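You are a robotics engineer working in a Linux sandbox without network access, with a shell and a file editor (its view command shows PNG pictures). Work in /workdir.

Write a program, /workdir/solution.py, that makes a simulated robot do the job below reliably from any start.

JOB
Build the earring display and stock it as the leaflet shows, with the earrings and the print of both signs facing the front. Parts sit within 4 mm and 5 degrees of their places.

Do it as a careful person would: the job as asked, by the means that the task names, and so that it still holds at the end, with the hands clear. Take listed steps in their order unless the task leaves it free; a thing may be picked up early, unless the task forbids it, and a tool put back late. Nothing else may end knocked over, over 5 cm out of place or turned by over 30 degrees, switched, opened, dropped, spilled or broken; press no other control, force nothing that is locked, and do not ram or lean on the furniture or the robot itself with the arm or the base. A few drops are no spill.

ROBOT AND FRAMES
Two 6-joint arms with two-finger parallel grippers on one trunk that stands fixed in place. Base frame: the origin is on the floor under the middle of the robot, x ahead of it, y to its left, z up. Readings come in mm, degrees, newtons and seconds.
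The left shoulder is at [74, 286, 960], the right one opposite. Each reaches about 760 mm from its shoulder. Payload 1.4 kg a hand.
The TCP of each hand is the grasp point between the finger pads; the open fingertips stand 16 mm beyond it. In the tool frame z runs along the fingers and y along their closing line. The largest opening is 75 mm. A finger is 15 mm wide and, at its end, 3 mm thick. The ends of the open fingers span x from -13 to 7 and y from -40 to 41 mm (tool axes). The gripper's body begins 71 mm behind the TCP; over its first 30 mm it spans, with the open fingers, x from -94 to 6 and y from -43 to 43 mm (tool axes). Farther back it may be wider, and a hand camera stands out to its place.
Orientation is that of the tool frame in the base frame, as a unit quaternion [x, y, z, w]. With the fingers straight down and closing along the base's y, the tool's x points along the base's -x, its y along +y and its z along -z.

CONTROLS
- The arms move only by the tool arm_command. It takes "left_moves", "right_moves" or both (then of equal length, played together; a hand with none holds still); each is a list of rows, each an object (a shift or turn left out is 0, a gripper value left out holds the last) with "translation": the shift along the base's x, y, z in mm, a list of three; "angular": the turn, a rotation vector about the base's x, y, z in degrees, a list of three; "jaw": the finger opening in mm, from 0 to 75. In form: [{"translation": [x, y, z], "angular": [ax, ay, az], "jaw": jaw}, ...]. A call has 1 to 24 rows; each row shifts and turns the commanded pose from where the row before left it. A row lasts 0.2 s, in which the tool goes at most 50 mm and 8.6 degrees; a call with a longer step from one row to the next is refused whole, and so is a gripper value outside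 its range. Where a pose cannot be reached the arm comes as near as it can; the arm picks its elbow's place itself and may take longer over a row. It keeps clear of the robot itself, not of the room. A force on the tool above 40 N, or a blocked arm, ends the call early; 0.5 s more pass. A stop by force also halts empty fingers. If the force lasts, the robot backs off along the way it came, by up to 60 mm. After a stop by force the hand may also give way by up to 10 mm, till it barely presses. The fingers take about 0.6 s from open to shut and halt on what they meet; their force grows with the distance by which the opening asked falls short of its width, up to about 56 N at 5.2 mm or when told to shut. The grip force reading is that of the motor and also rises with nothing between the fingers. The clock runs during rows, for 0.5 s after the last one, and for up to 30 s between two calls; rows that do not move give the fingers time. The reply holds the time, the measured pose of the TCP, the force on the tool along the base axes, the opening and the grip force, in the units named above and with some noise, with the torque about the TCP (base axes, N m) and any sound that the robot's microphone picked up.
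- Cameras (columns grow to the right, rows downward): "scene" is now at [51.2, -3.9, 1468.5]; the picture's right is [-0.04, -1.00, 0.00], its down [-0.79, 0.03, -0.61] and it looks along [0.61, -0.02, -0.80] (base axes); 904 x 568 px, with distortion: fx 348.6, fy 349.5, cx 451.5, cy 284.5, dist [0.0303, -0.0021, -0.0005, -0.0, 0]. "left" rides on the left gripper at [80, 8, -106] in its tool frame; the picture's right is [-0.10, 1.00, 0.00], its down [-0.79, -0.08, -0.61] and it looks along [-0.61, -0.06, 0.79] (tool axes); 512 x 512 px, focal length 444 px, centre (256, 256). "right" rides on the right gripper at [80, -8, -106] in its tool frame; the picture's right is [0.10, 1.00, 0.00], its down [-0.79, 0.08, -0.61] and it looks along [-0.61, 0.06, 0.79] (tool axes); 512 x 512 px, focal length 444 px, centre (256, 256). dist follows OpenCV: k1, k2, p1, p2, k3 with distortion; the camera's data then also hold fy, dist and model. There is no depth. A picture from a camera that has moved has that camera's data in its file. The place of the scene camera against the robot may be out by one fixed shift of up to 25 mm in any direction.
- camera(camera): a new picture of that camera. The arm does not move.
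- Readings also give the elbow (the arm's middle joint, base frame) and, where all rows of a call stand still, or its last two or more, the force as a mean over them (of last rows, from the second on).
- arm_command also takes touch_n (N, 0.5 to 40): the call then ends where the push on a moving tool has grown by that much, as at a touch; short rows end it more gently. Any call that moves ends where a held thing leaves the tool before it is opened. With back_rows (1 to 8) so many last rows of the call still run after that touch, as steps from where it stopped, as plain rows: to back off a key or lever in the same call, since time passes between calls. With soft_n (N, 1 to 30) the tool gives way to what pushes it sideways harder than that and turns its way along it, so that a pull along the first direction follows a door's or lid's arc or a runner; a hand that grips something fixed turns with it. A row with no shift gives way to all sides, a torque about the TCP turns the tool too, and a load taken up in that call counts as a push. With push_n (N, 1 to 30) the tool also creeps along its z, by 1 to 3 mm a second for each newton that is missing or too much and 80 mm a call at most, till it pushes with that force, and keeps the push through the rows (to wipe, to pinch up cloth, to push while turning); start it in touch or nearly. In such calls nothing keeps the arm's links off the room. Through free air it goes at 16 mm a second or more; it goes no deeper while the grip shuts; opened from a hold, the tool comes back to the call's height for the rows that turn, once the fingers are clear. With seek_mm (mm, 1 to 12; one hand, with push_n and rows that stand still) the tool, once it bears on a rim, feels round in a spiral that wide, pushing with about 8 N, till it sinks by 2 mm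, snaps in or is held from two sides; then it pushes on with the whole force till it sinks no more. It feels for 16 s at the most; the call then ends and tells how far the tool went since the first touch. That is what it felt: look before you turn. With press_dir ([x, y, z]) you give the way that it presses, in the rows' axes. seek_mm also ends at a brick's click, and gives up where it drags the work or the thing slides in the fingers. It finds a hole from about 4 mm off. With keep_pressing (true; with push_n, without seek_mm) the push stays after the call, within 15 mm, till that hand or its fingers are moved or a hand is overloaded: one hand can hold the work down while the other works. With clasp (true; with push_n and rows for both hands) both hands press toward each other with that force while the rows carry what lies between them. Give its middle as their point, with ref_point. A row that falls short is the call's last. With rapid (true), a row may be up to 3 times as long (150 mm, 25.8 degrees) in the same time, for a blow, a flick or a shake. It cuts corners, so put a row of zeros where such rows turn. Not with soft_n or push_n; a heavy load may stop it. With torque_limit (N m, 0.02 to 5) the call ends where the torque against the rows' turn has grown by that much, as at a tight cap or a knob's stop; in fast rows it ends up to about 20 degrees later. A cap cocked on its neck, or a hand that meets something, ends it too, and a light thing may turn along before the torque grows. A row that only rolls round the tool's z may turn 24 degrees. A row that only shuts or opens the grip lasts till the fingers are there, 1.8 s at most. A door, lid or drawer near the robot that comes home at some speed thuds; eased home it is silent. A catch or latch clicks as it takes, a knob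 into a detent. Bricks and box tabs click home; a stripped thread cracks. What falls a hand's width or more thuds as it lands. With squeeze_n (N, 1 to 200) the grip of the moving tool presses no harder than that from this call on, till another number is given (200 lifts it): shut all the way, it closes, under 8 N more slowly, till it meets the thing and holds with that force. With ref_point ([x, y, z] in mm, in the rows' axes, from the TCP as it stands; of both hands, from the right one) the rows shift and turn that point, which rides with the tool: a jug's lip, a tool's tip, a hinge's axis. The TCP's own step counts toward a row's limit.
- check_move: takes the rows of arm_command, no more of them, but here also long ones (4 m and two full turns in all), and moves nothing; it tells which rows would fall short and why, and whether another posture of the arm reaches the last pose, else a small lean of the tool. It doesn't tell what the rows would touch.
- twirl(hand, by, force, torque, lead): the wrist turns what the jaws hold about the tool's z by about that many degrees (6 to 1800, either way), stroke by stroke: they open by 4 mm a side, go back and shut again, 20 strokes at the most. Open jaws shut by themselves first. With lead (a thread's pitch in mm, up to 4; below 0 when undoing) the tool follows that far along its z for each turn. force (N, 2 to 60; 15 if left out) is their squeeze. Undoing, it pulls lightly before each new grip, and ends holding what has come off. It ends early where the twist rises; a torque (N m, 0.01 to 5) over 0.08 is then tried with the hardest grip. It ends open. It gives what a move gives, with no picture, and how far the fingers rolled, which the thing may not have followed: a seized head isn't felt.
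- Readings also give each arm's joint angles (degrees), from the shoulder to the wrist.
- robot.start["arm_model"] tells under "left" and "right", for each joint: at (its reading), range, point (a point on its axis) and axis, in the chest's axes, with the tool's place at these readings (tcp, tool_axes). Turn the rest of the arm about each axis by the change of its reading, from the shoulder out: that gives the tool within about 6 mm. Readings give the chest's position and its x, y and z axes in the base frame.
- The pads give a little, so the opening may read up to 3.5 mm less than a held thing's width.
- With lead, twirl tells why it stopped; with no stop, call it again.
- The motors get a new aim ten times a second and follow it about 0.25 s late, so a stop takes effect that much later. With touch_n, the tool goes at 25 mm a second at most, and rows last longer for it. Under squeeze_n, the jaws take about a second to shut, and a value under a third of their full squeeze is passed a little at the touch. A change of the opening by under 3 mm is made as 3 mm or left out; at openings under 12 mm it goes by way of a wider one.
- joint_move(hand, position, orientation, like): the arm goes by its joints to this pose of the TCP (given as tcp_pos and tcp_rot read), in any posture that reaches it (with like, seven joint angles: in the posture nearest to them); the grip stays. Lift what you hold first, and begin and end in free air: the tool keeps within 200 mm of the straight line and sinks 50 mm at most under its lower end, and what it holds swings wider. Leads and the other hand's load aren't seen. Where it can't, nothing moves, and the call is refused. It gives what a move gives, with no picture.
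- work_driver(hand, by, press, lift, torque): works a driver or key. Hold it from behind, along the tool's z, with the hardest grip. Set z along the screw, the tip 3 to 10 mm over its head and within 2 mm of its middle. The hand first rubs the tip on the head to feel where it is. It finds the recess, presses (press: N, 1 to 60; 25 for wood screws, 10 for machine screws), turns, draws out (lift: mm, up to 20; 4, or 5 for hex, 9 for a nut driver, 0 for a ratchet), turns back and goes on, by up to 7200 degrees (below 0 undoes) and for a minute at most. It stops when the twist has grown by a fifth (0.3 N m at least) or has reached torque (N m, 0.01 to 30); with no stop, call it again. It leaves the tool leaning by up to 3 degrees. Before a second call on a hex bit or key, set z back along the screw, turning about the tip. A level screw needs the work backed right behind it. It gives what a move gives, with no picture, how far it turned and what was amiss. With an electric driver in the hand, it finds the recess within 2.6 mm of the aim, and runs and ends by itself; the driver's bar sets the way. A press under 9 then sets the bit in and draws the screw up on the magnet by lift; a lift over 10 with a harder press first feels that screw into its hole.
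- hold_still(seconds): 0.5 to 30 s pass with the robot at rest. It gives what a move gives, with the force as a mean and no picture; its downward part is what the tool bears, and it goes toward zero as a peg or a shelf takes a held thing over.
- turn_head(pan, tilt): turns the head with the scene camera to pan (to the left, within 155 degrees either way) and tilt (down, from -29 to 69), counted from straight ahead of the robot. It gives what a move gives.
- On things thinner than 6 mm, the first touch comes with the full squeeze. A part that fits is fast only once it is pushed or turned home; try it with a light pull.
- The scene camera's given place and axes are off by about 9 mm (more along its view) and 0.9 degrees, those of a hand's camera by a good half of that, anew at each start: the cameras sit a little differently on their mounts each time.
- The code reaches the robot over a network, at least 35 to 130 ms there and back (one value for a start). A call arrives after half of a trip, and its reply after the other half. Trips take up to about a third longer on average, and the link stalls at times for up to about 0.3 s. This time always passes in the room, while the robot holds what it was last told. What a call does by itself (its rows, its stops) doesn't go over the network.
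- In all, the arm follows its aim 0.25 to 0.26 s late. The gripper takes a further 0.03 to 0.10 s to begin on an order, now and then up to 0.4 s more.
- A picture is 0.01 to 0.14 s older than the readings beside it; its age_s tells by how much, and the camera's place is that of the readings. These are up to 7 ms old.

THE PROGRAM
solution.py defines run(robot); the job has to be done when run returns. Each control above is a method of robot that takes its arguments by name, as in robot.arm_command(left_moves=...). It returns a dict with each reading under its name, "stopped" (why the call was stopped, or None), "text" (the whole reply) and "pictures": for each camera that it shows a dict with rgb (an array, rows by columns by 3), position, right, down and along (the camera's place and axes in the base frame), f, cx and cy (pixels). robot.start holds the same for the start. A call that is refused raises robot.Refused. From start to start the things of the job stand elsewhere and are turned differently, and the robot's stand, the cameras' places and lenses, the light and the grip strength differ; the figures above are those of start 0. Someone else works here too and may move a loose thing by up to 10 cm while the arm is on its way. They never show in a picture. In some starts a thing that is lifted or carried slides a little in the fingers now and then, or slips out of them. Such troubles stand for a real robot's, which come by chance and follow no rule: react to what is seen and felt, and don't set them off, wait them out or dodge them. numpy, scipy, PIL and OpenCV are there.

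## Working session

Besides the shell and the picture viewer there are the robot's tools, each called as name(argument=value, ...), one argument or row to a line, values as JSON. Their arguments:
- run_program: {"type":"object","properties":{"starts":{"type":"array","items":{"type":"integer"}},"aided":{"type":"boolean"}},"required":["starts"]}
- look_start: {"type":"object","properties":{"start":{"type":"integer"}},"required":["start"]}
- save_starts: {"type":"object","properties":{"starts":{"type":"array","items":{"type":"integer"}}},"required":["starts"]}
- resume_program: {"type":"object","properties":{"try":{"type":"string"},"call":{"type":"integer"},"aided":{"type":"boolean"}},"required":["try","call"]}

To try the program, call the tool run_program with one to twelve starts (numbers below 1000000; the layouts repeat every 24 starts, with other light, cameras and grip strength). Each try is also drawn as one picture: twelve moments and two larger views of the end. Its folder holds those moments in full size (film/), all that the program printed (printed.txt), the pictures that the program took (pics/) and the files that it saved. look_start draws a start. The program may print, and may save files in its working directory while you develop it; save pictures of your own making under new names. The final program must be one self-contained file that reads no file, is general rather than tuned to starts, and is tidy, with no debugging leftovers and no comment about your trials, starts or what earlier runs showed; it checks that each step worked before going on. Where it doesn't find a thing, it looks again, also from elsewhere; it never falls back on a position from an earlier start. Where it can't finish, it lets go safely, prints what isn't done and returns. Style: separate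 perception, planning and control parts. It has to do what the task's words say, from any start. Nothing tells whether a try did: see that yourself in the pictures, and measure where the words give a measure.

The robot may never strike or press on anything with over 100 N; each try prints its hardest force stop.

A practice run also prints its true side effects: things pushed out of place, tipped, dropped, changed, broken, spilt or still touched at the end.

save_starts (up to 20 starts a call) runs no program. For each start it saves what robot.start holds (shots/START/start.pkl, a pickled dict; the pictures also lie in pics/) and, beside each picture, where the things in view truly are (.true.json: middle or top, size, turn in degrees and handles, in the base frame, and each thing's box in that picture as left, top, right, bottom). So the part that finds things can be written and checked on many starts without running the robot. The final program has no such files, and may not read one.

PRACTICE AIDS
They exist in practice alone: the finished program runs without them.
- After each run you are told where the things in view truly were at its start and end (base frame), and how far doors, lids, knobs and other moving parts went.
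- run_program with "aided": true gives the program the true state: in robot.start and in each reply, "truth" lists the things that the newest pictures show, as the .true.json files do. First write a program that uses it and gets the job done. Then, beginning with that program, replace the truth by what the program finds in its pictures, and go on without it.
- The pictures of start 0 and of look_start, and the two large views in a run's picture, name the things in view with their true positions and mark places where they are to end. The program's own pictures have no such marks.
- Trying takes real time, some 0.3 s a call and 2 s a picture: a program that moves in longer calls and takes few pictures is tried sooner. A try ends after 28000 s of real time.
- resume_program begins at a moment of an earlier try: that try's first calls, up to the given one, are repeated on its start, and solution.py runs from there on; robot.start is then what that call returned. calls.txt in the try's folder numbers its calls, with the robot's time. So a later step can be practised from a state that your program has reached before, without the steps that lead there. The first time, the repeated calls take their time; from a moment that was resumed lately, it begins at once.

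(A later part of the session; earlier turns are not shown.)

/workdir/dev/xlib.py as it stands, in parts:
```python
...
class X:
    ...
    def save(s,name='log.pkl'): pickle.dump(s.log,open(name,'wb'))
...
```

run_program(
  starts=[19],
  aided=true,
)

```text
start 19: the program ran to its end; ended at 38 s after 34 calls; force stops 0; side effects: none; picture: runs/004_start19/film.png
truly, at the start (base frame, mm): display base middle [534.0, -33.0, 750.0], turned -86.0 degrees; stepped side middle [546.0, 245.0, 851.0], turned -74.0 degrees; stepped side middle [567.0, 168.0, 851.0], turned -74.0 degrees; display shelf middle [331.0, 226.0, 746.0], turned 91.0 degrees; display shelf middle [418.0, 212.0, 746.0], turned -87.0 degrees; display shelf middle [329.0, -65.0, 746.0], turned 116.0 degrees; pink earring card middle [460.0, -324.0, 774.0], turned -96.0 degrees; teal earring card middle [400.0, -230.0, 774.0], turned -96.0 degrees; white earring card middle [450.0, -410.0, 774.0], turned -96.0 degrees; pink earring card middle [381.0, -403.0, 774.0], turned -96.0 degrees; teal earring card middle [469.0, -237.0, 774.0], turned -96.0 degrees; white earring card middle [390.0, -316.0, 774.0], turned -96.0 degrees; header sign middle [600.0, -339.0, 766.0], turned -96.0 degrees; price sign middle [531.0, -332.0, 765.0], turned -96.0 degrees; floor fan vanes middle [437.0, -716.0, 990.0], turned to 0.0 degrees (shut 0.0, open 180.0); slotted rest middle [556.0, 207.0, 747.0], turned -74.0 degrees
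truly, at the end (base frame, mm): display base middle [534.0, -33.0, 750.0], turned -86.0 degrees; stepped side middle [546.0, 245.0, 851.0], turned -74.0 degrees; stepped side middle [567.0, 168.0, 851.0], turned -74.0 degrees; display shelf middle [331.0, 226.0, 746.0], turned 91.0 degrees; display shelf middle [418.0, 212.0, 746.0], turned -87.0 degrees; display shelf middle [329.0, -65.0, 746.0], turned 116.0 degrees; pink earring card middle [460.0, -324.0, 774.0], turned -96.0 degrees; teal earring card middle [400.0, -230.0, 774.0], turned -96.0 degrees; white earring card middle [450.0, -410.0, 774.0], turned -96.0 degrees; pink earring card middle [381.0, -403.0, 774.0], turned -96.0 degrees; teal earring card middle [469.0, -237.0, 774.0], turned -96.0 degrees; white earring card middle [390.0, -316.0, 774.0], turned -96.0 degrees; header sign middle [600.0, -339.0, 766.0], turned -96.0 degrees; price sign middle [531.0, -332.0, 765.0], turned -96.0 degrees; slotted rest middle [556.0, 207.0, 747.0], turned -74.0 degrees; candle lid middle [400.0, 485.0, 748.0], turned -90.0 degrees
truly, parts that move: floor fan vanes turns from 0 (shut) to 180 (open) degrees: 0 at the start, 0 to 0 on the way, 0 at the end
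p None pics [] m 38 real 1.7
7 right t=9.3 cmd [ 627.92 -270.48  881.12] err [-0.32  1.08  4.18] [-0.09 -0.51 -0.19] F [-11.2, -0.3, -2.4] open 75.1 0.1 stop None pics [] m 7 real 0.6
skip ([760, -170, 820], 5, 25, 260) -5.051238600868658
skip ([534, -33, 760], 25, 55, 330) -1.9021517090123155
9 right t=11.4 cmd [471.05 -86.45 856.44] err [ 1.95 -1.15  5.16] [ 0.22 -0.77 -0.56] F [-3.5, -2.2, 1.1] open 75.1 0.1 stop None pics [] m 10 real 1.0
11 right t=13.7 cmd [ 483.78 -341.48  844.78] err [-3.18  0.28 -3.18] [-0.72  1.09  0.53] F [-1.7, 1.3, -0.6] open 75.1 0.0 stop None pics [] m 35 real 1.2
13 right t=14.7 cmd [ 528.3  -344.27  818.94] err [2.7  1.47 9.26] [-0.75 -0.79  0.35] F [-2.8, 0.8, 1.8] open 75.1 0.1 stop None pics [] m 42 real 0.5
15 right t=16.6 cmd [ 353.78 -331.48  854.78] err [ 3.52  1.18 -0.68] [ 0.09 -0.4   0.35] F [0.2, 0.2, -0.8] open 75.1 0.0 stop None pics [] m 47 real 0.9
17 right t=19.9 cmd [ 400. -340.  920.] err [-0.7  0.2 -1.1] [-0.24  0.08  0.81] F [-2.6, 1.7, -1.2] open 75.1 0.0 stop None pics [] m 23 real 1.8
18 right t=21.1 cmd [ 460. -340.  860.] err [-3.3 -1.6  3. ] [-0.16  0.32  0.32] F [-7.0, 0.3, -0.4] open 75.1 0.1 stop None pics [] m 30 real 0.6
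20 right t=22.3 cmd [ 390. -300.  850.] err [ 0.7 -3.  -1.8] [-0.24  0.73  0.32] F [3.8, -1.4, 0.2] open 75.1 0.0 stop None pics [] m 36 real 0.7
22 right t=25.6 cmd [ 400. -340.  940.] err [ 0.3 -1.9 -0.6] [-0.23 -0.23 -0.57] F [-3.5, -0.1, -1.5] open 75.1 0.0 stop None pics [] m 16 real 1.7
23 right t=28.6 cmd [510.69 -46.32 950.36] err [ 0.71 -4.88  3.94] [-0.17 -0.65 -0.76] F [-7.3, -2.9, -3.3] open 75.1 0.1 stop None pics [] m 14 real 1.6
skip ([560, 200, 860], 80, 20, 330) -7.455766777004442
skip ([560, 200, 790], 80, 25, 280) -17.87706496248353
25 right t=31.7 cmd [ 300. -340.  990.] err [ 4.5  0.7 -0.1] [ 0.11 -0.11  1.15] F [1.9, 0.2, 0.9] open 75.1 0.1 stop None pics [] m 10 real 1.5
26 left t=33.5 cmd [342.21 253.55 963.41] err [1.19 0.45 3.39] [ 0.16 -0.38 -0.46] F [2.1, 0.4, 2.9] open 75.1 0.0 stop None pics [] m 44 real 0.9
28 left t=35.1 cmd [486.37 218.33 992.5 ] err [-1.87  2.17 -0.  ] [ 0.01 -0.42 -0.29] F [-6.9, 2.1, -3.5] open 75.1 0.0 stop None pics [] m 27 real 0.9
30 left t=37.0 cmd [373.72 219.68 868.75] err [4.48 1.02 3.85] [ 0.16 -1.5  -0.49] F [3.0, 0.3, 1.2] open 75.1 0.1 stop None pics [] m 11 real 1.0
32 left t=38.3 cmd [388.64 215.46 798.7 ] err [3.96 1.04 6.  ] [-0.49 -0.6  -0.43] F [1.5, 0.4, 2.7] open 75.1 0.0 stop None pics [] m 35 real 0.6
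```

```bash
cd /workdir/runs/004_start19; ls . pics film; head -20 printed.txt; cat calls.txt | head -40
```

```text
.:
calls.txt
film
film.png
log.pkl
pics
printed.txt
solution.py

film:
00_0s.png
01_4s.png
02_4s.png
03_11s.png
04_17s.png
05_22s.png
06_22s.png
07_29s.png
08_35s.png
09_38s.png
10_38s.png
11_38s.png

pics:
000_left.json
000_left.png
000_right.json
000_right.png
000_scene.json
000_scene.png
004_scene.json
004_scene.png
006_right.json
006_right.png
008_right.json
008_right.png
011_right.json
011_right.png
013_right.json
013_right.png
015_right.json
015_right.png
018_right.json
018_right.png
021_right.json
021_right.png
024_right.json
024_right.png
028_right.json
028_right.png
031_left.json
031_left.png
034_left.json
034_left.png
036_left.json
036_left.png
038_left.json
038_left.png
039_scene.json
039_scene.png
dict_keys(['stopped', 'text', 'time', 'left_tcp_pos', 'left_tcp_rot', 'left_force', 'left_torque', 'left_opening', 'left_gripper_force', 'left_joint angles', 'left_elbow', 'right_tcp_pos', 'right_tcp_rot', 'right_force', 'right_torque', 'right_opening', 'right_gripper_force', 'right_joint angles', 'right_elbow', 'chest position', 'chest axes', 'head pan, tilt', 'truth', 'pictures', 'arm_model'])
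1 left t=0.8 cmd [272.5  24.  961. ] err [0.1 0.1 0. ] [0. 0. 0.] F [0.6, 0.3, 0.5] open 75.1 0.0 stop None pics [] m 13 real 0.4
2 left t=1.6 cmd [272.5  24.  961. ] err [0.1 0.1 0. ] [0. 0. 0.] F [-0.3, -0.5, -0.5] open 75.1 0.0 stop None pics [] m 13 real 0.4
3 left t=4.3 cmd [ 250.  400. 1000.] err [-0.7 -0.5 -2.7] [0.42 0.24 0.5 ] F [-2.6, -2.2, -3.1] open 75.1 0.0 stop None pics [] m 15 real 1.4
5 right t=8.0 cmd [ 571.62 -218.43  950.  ] err [-4.12 -2.17  2.9 ] [-0.26  0.37  0.37] F [-1.7, -1.7, -0.6] open 75.1 0.0 stop None pics [] m 38 real 1.7
7 right t=9.3 cmd [ 627.92 -270.48  881.12] err [-0.32  1.08  4.18] [-0.09 -0.51 -0.19] F [-11.2, -0.3, -2.4] open 75.1 0.1 stop None pics [] m 7 real 0.6
skip ([760, -170, 820], 5, 25, 260) -5.051238600868658
skip ([534, -33, 760], 25, 55, 330) -1.9021517090123155
9 right t=11.4 cmd [471.05 -86.45 856.44] err [ 1.95 -1.15  5.16] [ 0.22 -0.77 -0.56] F [-3.5, -2.2, 1.1] open 75.1 0.1 stop None pics [] m 10 real 1.0
11 right t=13.7 cmd [ 483.78 -341.48  844.78] err [-3.18  0.28 -3.18] [-0.72  1.09  0.53] F [-1.7, 1.3, -0.6] open 75.1 0.0 stop None pics [] m 35 real 1.2
13 right t=14.7 cmd [ 528.3  -344.27  818.94] err [2.7  1.47 9.26] [-0.75 -0.79  0.35] F [-2.8, 0.8, 1.8] open 75.1 0.1 stop None pics [] m 42 real 0.5
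15 right t=16.6 cmd [ 353.78 -331.48  854.78] err [ 3.52  1.18 -0.68] [ 0.09 -0.4   0.35] F [0.2, 0.2, -0.8] open 75.1 0.0 stop None pics [] m 47 real 0.9
17 right t=19.9 cmd [ 400. -340.  920.] err [-0.7  0.2 -1.1] [-0.24  0.08  0.81] F [-2.6, 1.7, -1.2] open 75.1 0.0 stop None pics [] m 23 real 1.8
18 right t=21.1 cmd [ 460. -340.  860.] err [-3.3 -1.6  3. ] [-0.16  0.32  0.32] F [-7.0, 0.3, -0.4] open 75.1 0.1 stop None pics [] m 30 real 0.6
20 right t=22.3 cmd [ 390. -300.  850.] err [ 0.7 -3.  -1.8] [-0.24  0.73  0.32] F [3.8, -1.4, 0.2] open 75.1 0.0 stop None pics [] m 36 real 0.7
22 right t=25.6 cmd [ 400. -340.  940.] err [ 0.3 -1.9 -0.6] [-0.23 -0.23 -0.57] F [-3.5, -0.1, -1.5] open 75.1 0.0 stop None pics [] m 16 real 1.7
23 right t=28.6 cmd [510.69 -46.32 950.36] err [ 0.71 -4.88  3.94] [-0.17 -0.65 -0.76] F [-7.3, -2.9, -3.3] open 75.1 0.1 stop None pics [] m 14 real 1.6
skip ([560, 200, 860], 80, 20, 330) -7.455766777004442
skip ([560, 200, 790], 80, 25, 280) -17.87706496248353
25 right t=31.7 cmd [ 300. -340.  990.] err [ 4.5  0.7 -0.1] [ 0.11 -0.11  1.15] F [1.9, 0.2, 0.9] open 75.1 0.1 stop None pics [] m 10 real 1.5
1 0.8 s arm_command
2 1.6 s arm_command
3 4.3 s arm_command
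4 4.4 s camera
5 8.0 s arm_command
6 8.1 s camera
7 9.3 s arm_command
8 9.4 s camera
9 11.4 s arm_command
10 11.5 s camera
11 13.7 s arm_command
12 13.7 s camera
13 14.7 s arm_command
14 14.8 s camera
15 16.6 s arm_command
16 16.7 s camera
17 19.9 s arm_command
18 21.1 s arm_command
19 21.1 s camera
20 22.3 s arm_command
21 22.4 s camera
22 25.6 s arm_command
23 28.6 s arm_command
24 28.7 s camera
25 31.7 s arm_command
26 33.5 s arm_command
27 33.5 s camera
28 35.1 s arm_command
29 35.2 s camera
30 37.0 s arm_command
31 37.1 s camera
32 38.3 s arm_command
33 38.4 s camera
34 38.4 s camera
```

```bash
cd /workdir/dev; cat > sheet.py <<'EOF'
import sys
from PIL import Image, ImageDraw
def sheet(files,out='/tmp/s.png',cols=3,scale=1.0,flip=False):
    ims=[]
    for f in files:
        im=Image.open(f).convert('RGB')
        if flip and 'scene' not in f: im=im.rotate(180)
        im=im.resize((int(im.width*scale),int(im.height*scale)),Image.LANCZOS)
        ImageDraw.Draw(im).text((4,4),f.split('/')[-1],fill=(255,255,0)); ims.append(im)
    w=max(i.width for i in ims);h=max(i.height for i in ims)
    W=Image.new('RGB',(w*min(cols,len(ims)),h*((len(ims)+cols-1)//cols)))
    for k,i in enumerate(ims): W.paste(i,((k%cols)*w,(k//cols)*h))
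    W.save(out)
if __name__=='__main__':
    sheet(sys.argv[5:],sys.argv[1],int(sys.argv[2]),float(sys.argv[3]),sys.argv[4]=='1')
EOF
P=../runs/004_start19/pics; python3 sheet.py /tmp/a.png 2 1.8 1 $P/006_right.png $P/008_right.png $P/011_right.png $P/013_right.png; python3 sheet.py /tmp/b.png 2 1.8 1 $P/015_right.png $P/018_right.png $P/021_right.png $P/024_right.png;  python3 sheet.py /tmp/c.png 2 1.8 1 $P/028_right.png $P/031_left.png $P/034_left.png $P/038_left.png
```

```text
(no output)
```

View /tmp/a.png

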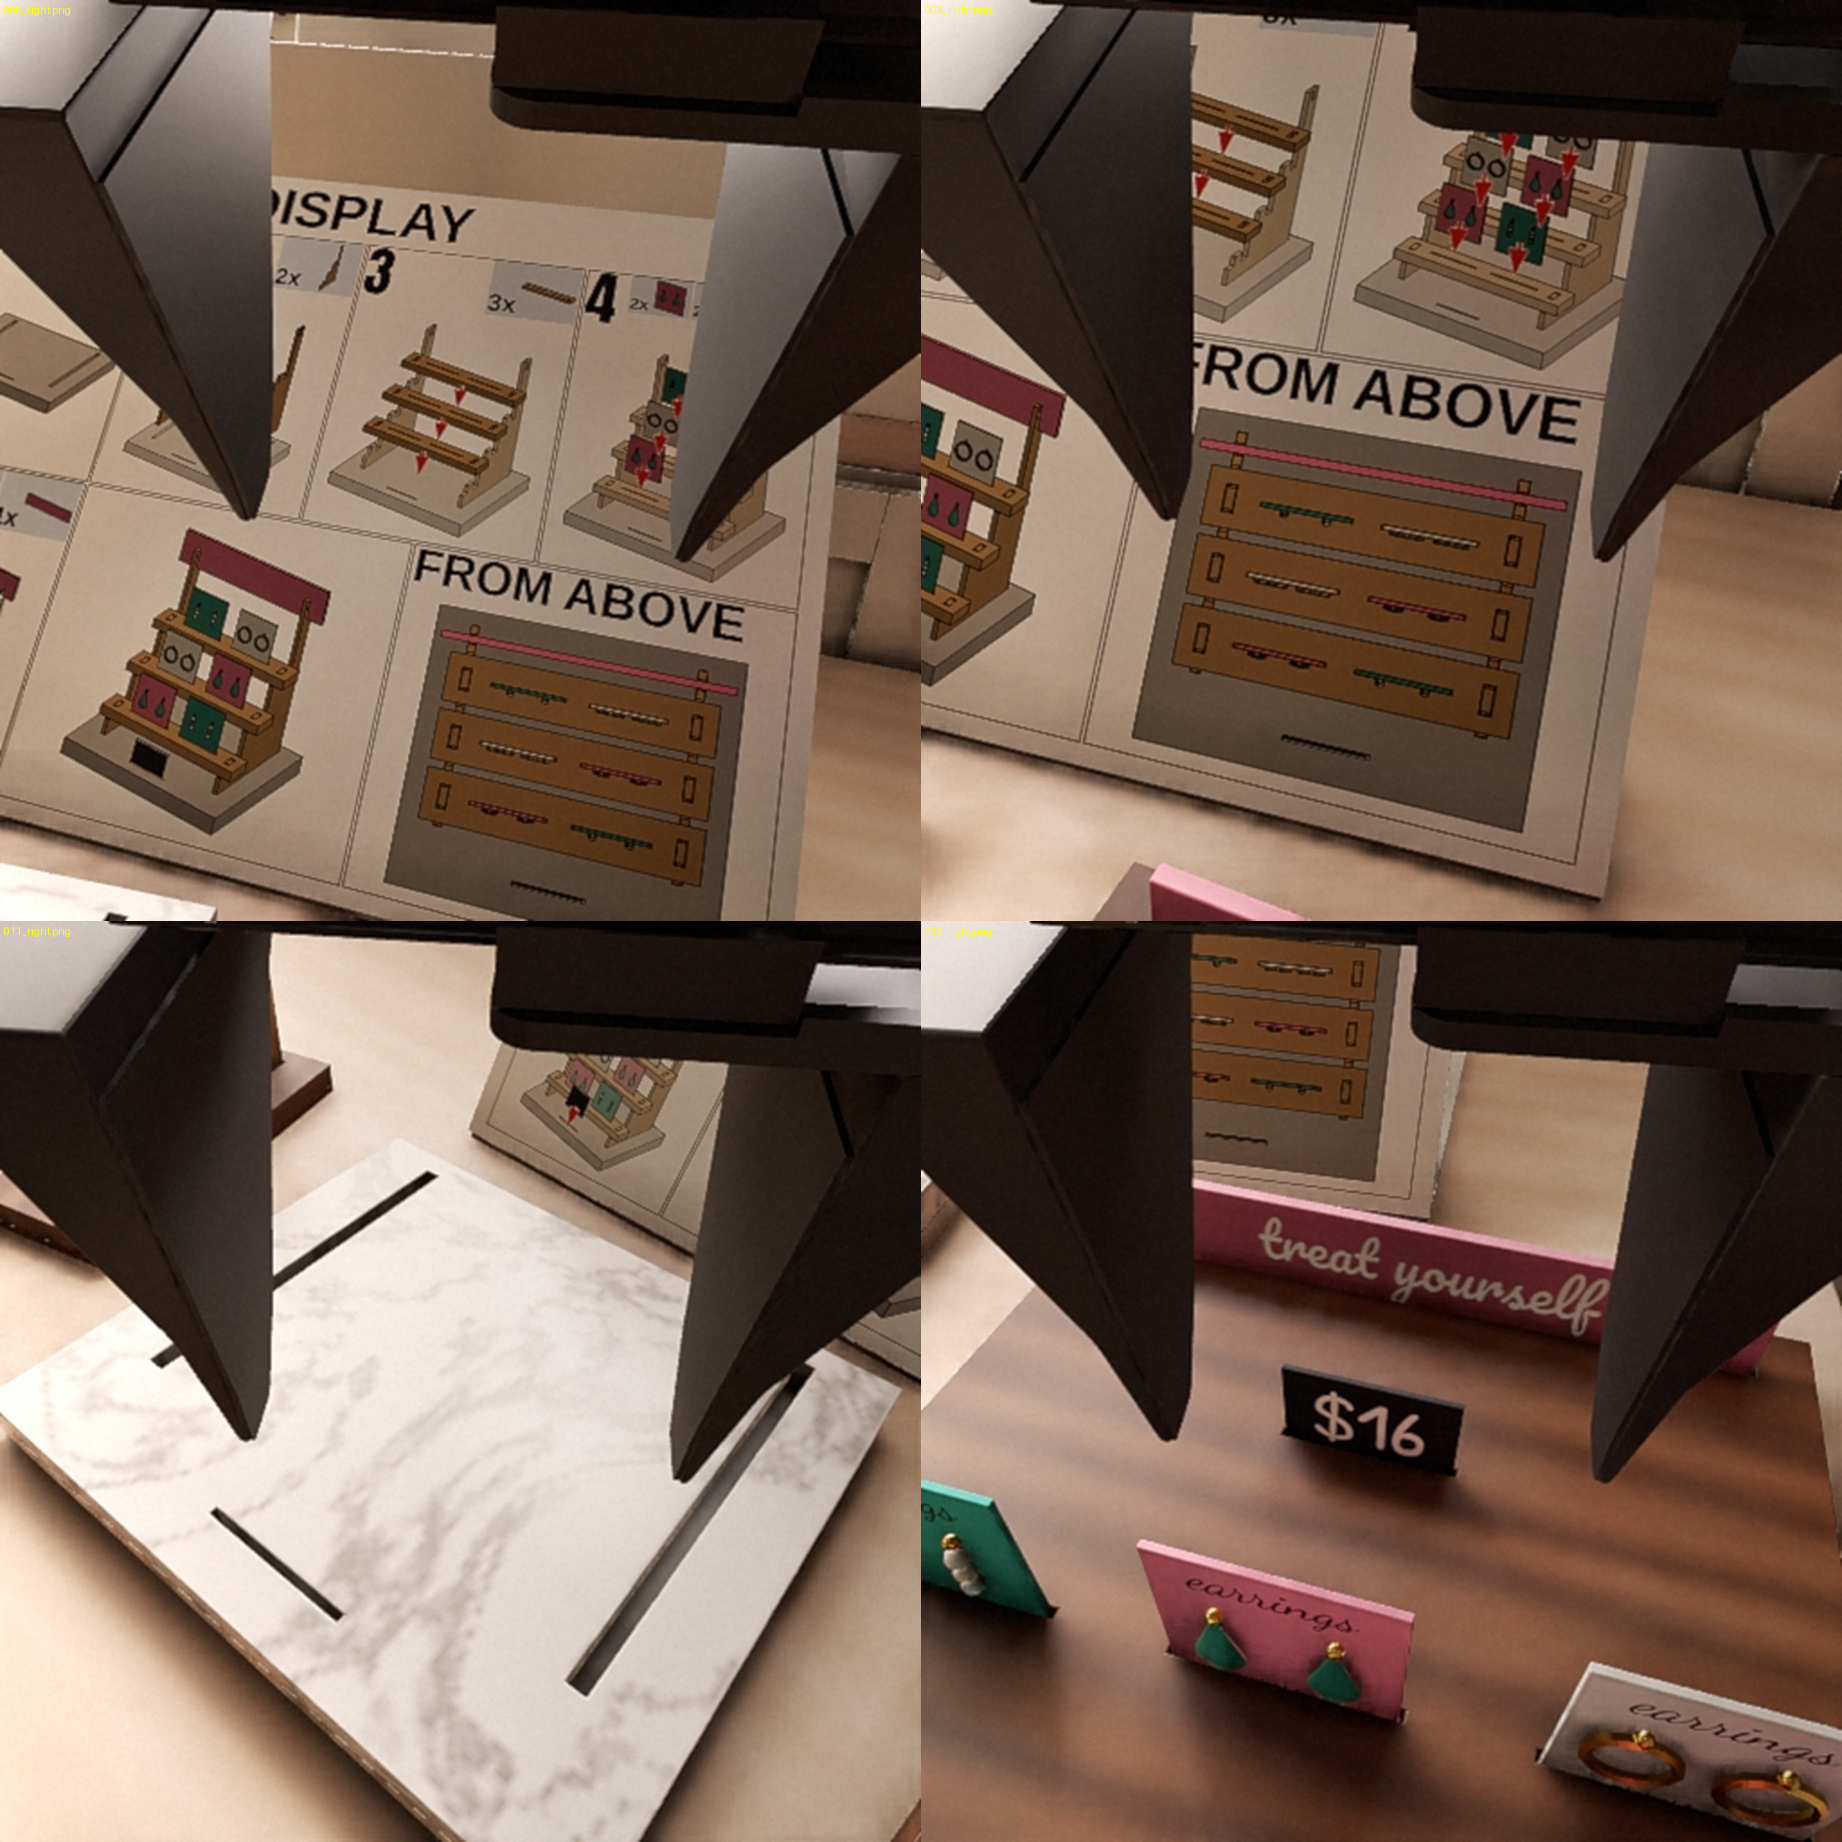

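View /tmp/b.png

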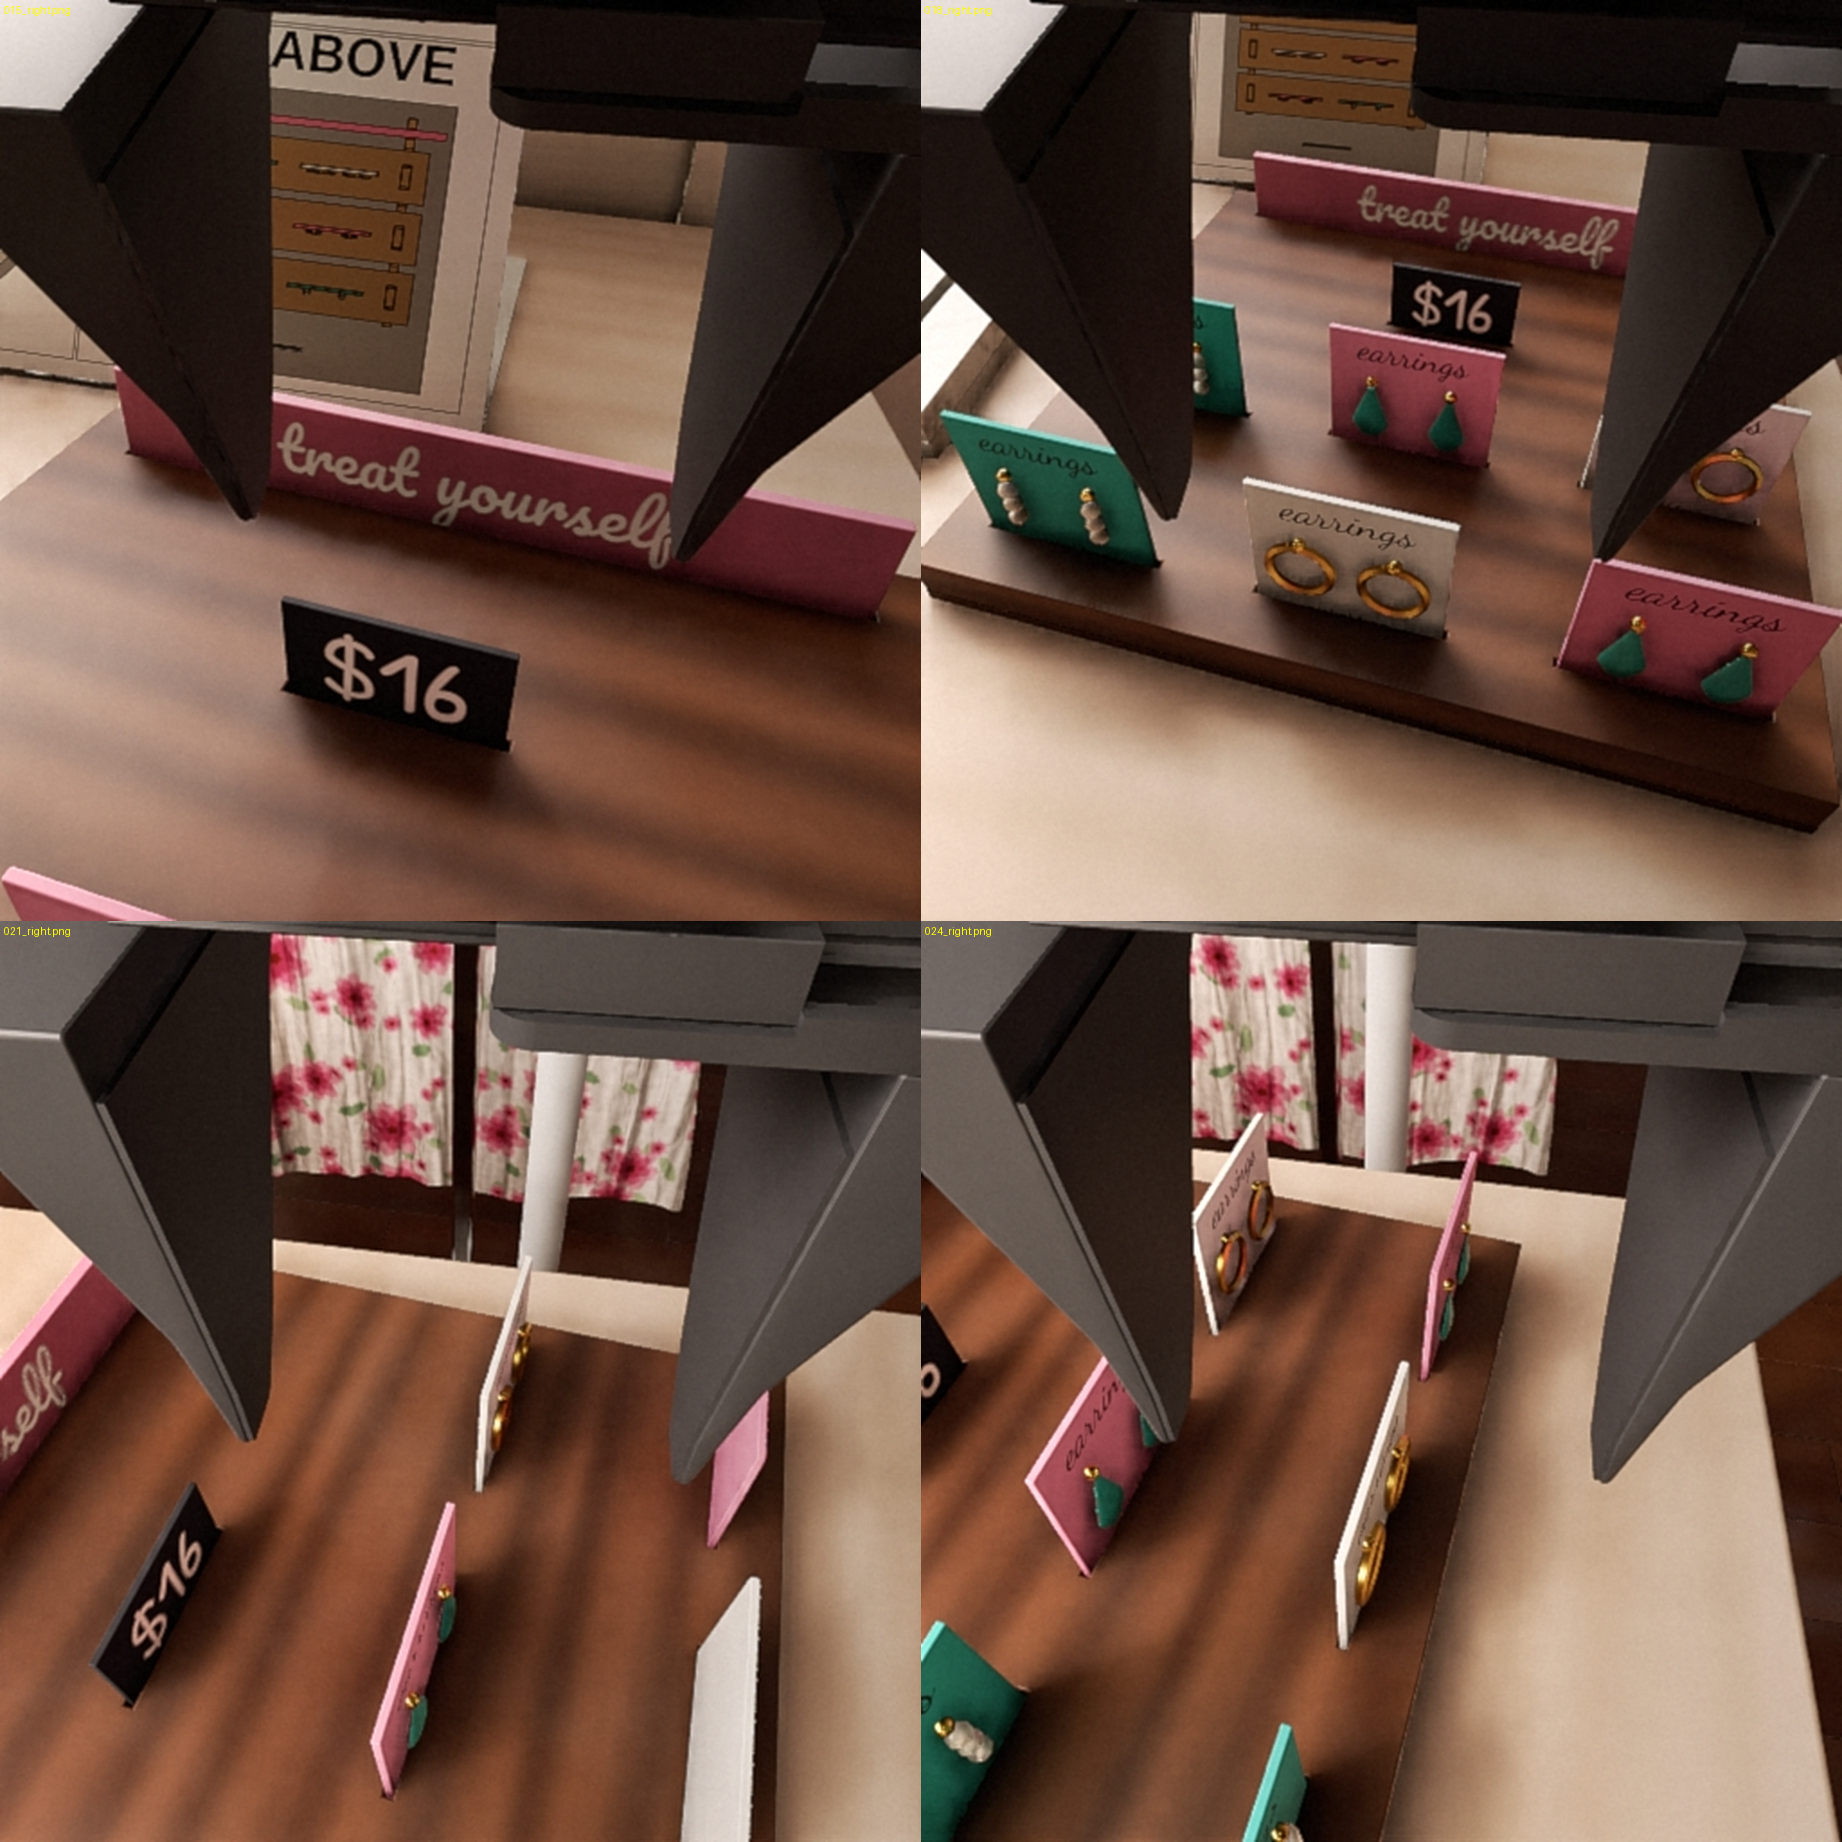

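View /tmp/c.png

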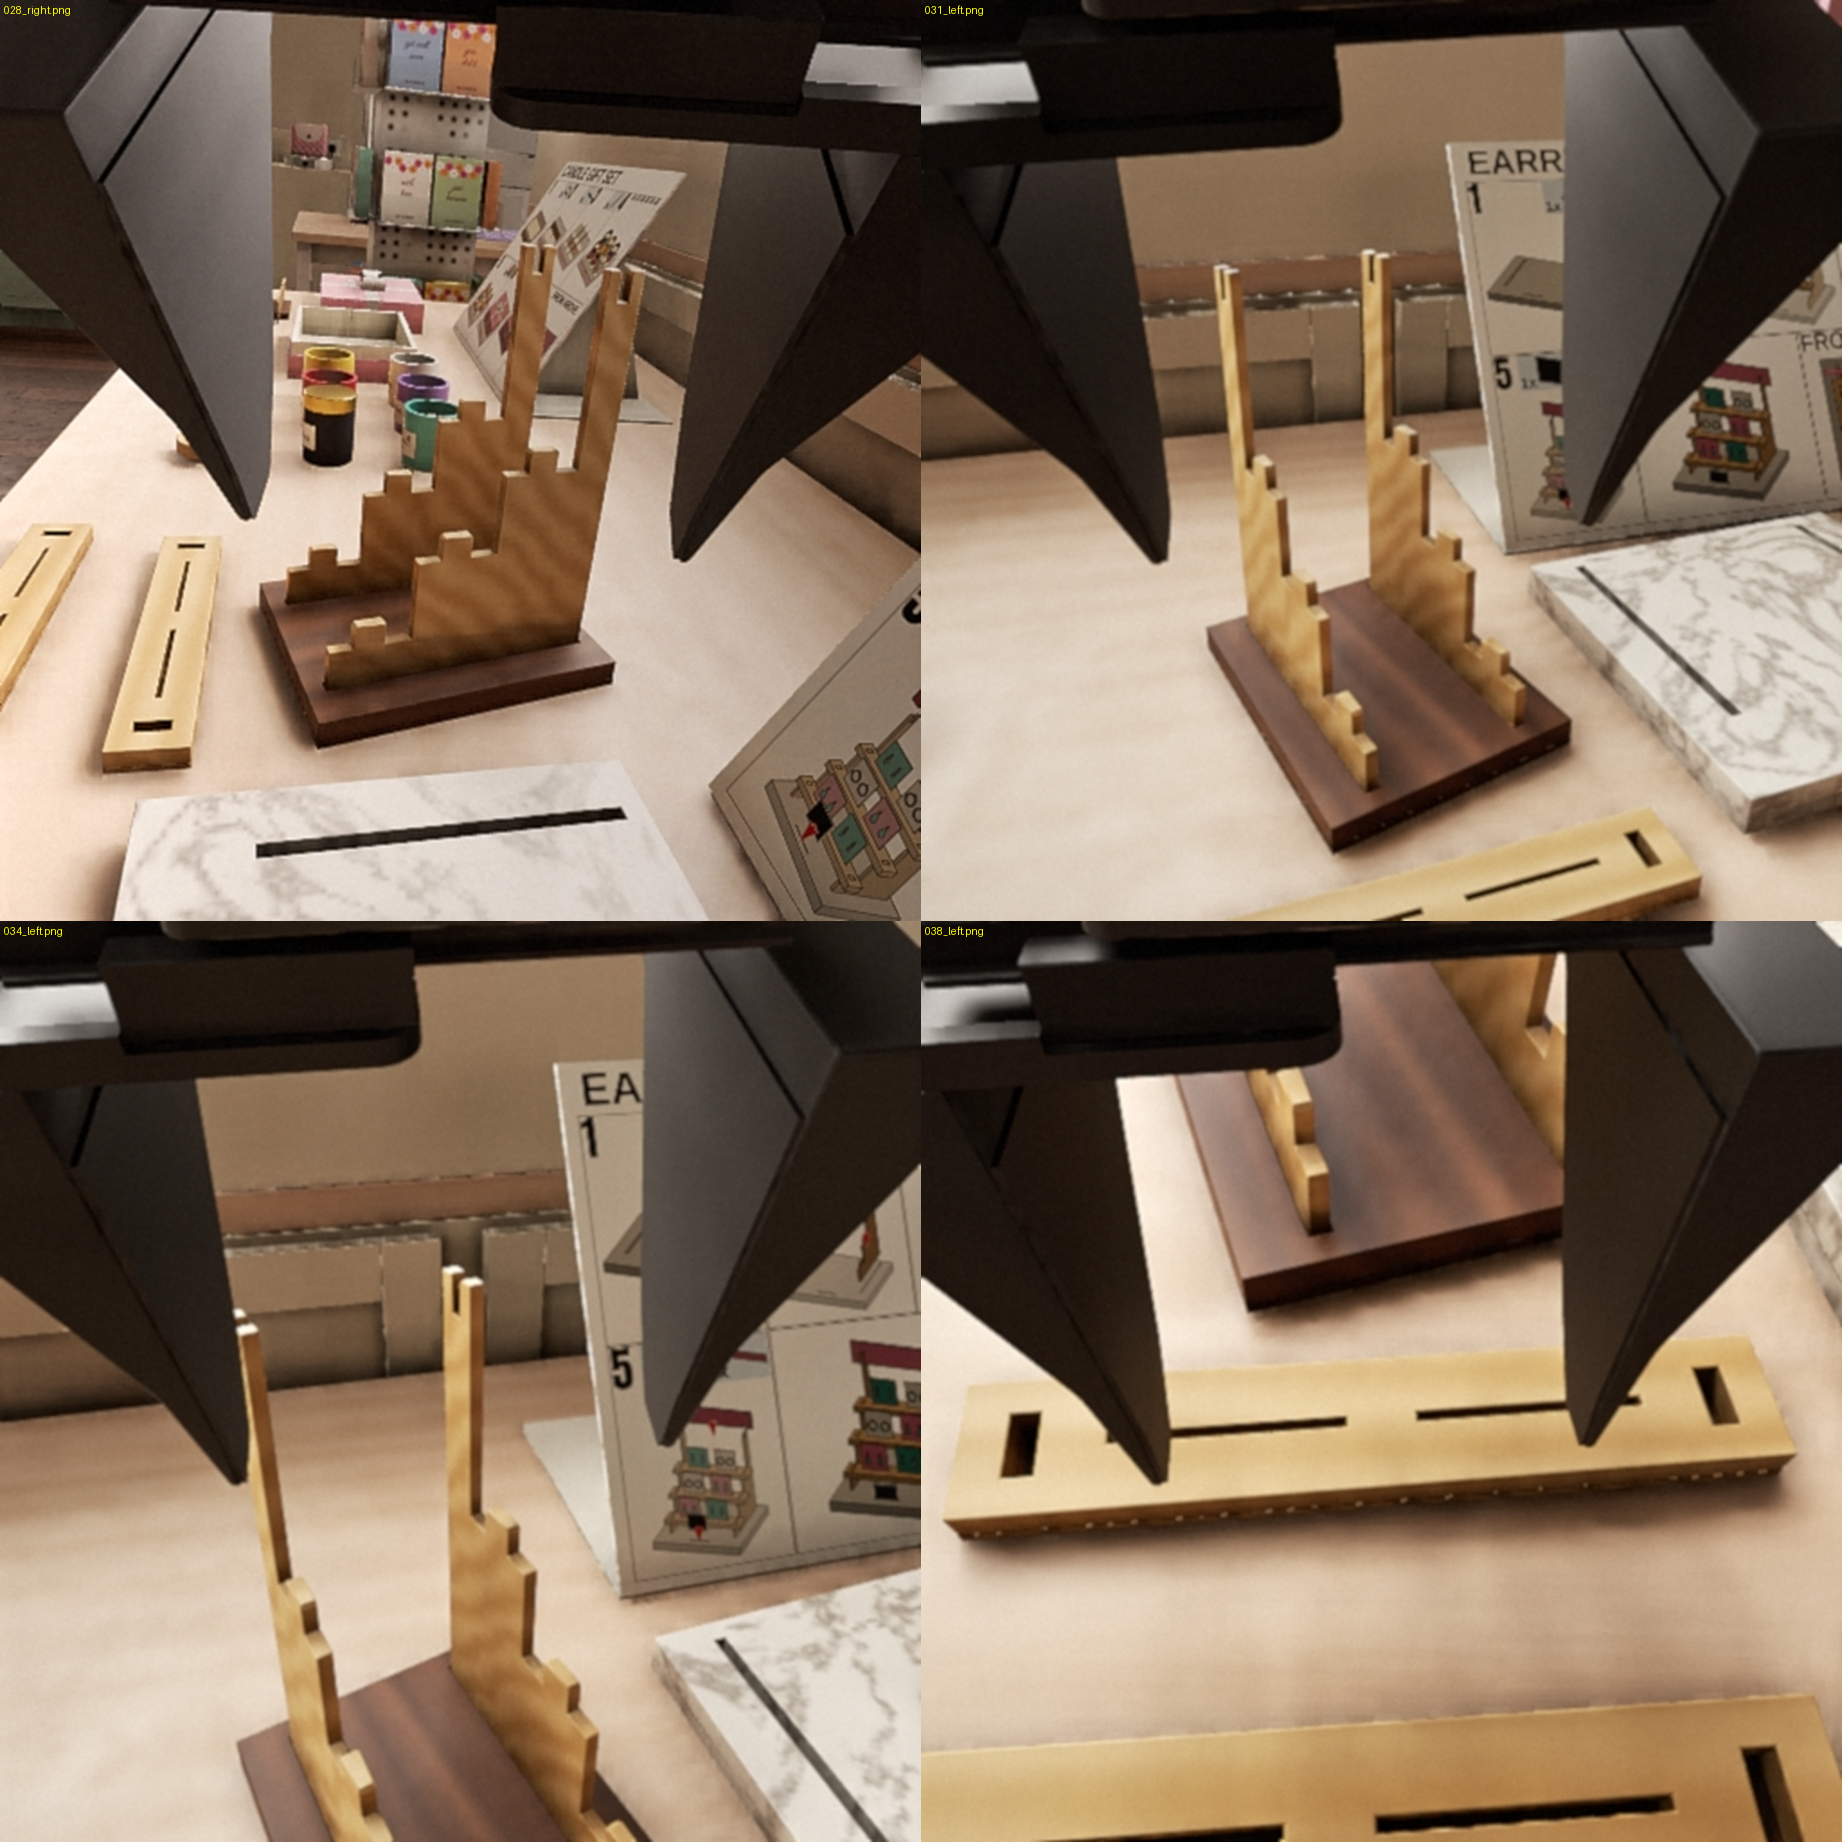

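```bash
cd /workdir/dev && cat > geo0.py <<'EOF'
"""offline: measure part geometry from pictures"""
import numpy as np, cv2, json, pickle
from scipy.spatial.transform import Rotation as Rot
from scipy.optimize import least_squares
np.set_printoptions(precision=2,suppress=True,linewidth=200)
def load(run,name):
    j=json.load(open(f'../runs/{run}/pics/{name}.json'))
    j['rgb']=cv2.imread(f'../runs/{run}/pics/{name}.png')[:,:,::-1].copy()
    T=np.eye(4);T[:3,:3]=Rot.from_matrix(np.array([j['right'],j['down'],j['along']]).T).as_matrix();T[:3,3]=j['position'];j['T']=T
    return j
def zoom(run,name,box,k,out='/tmp/z.png',flip=True,grid=10):
    im=load(run,name)['rgb']
    if flip: im=im[::-1,::-1]
    x0,y0,x1,y1=box
    c=cv2.resize(im[y0:y1,x0:x1],None,fx=k,fy=k,interpolation=cv2.INTER_CUBIC).copy()
    cv2.imwrite(out,c[:,:,::-1])
if __name__=='__main__':
    zoom('004_start19','028_right',(130,120,380,430),5,'/tmp/z.png')
EOF
python3 geo0.py
```

```text
(no output)
```

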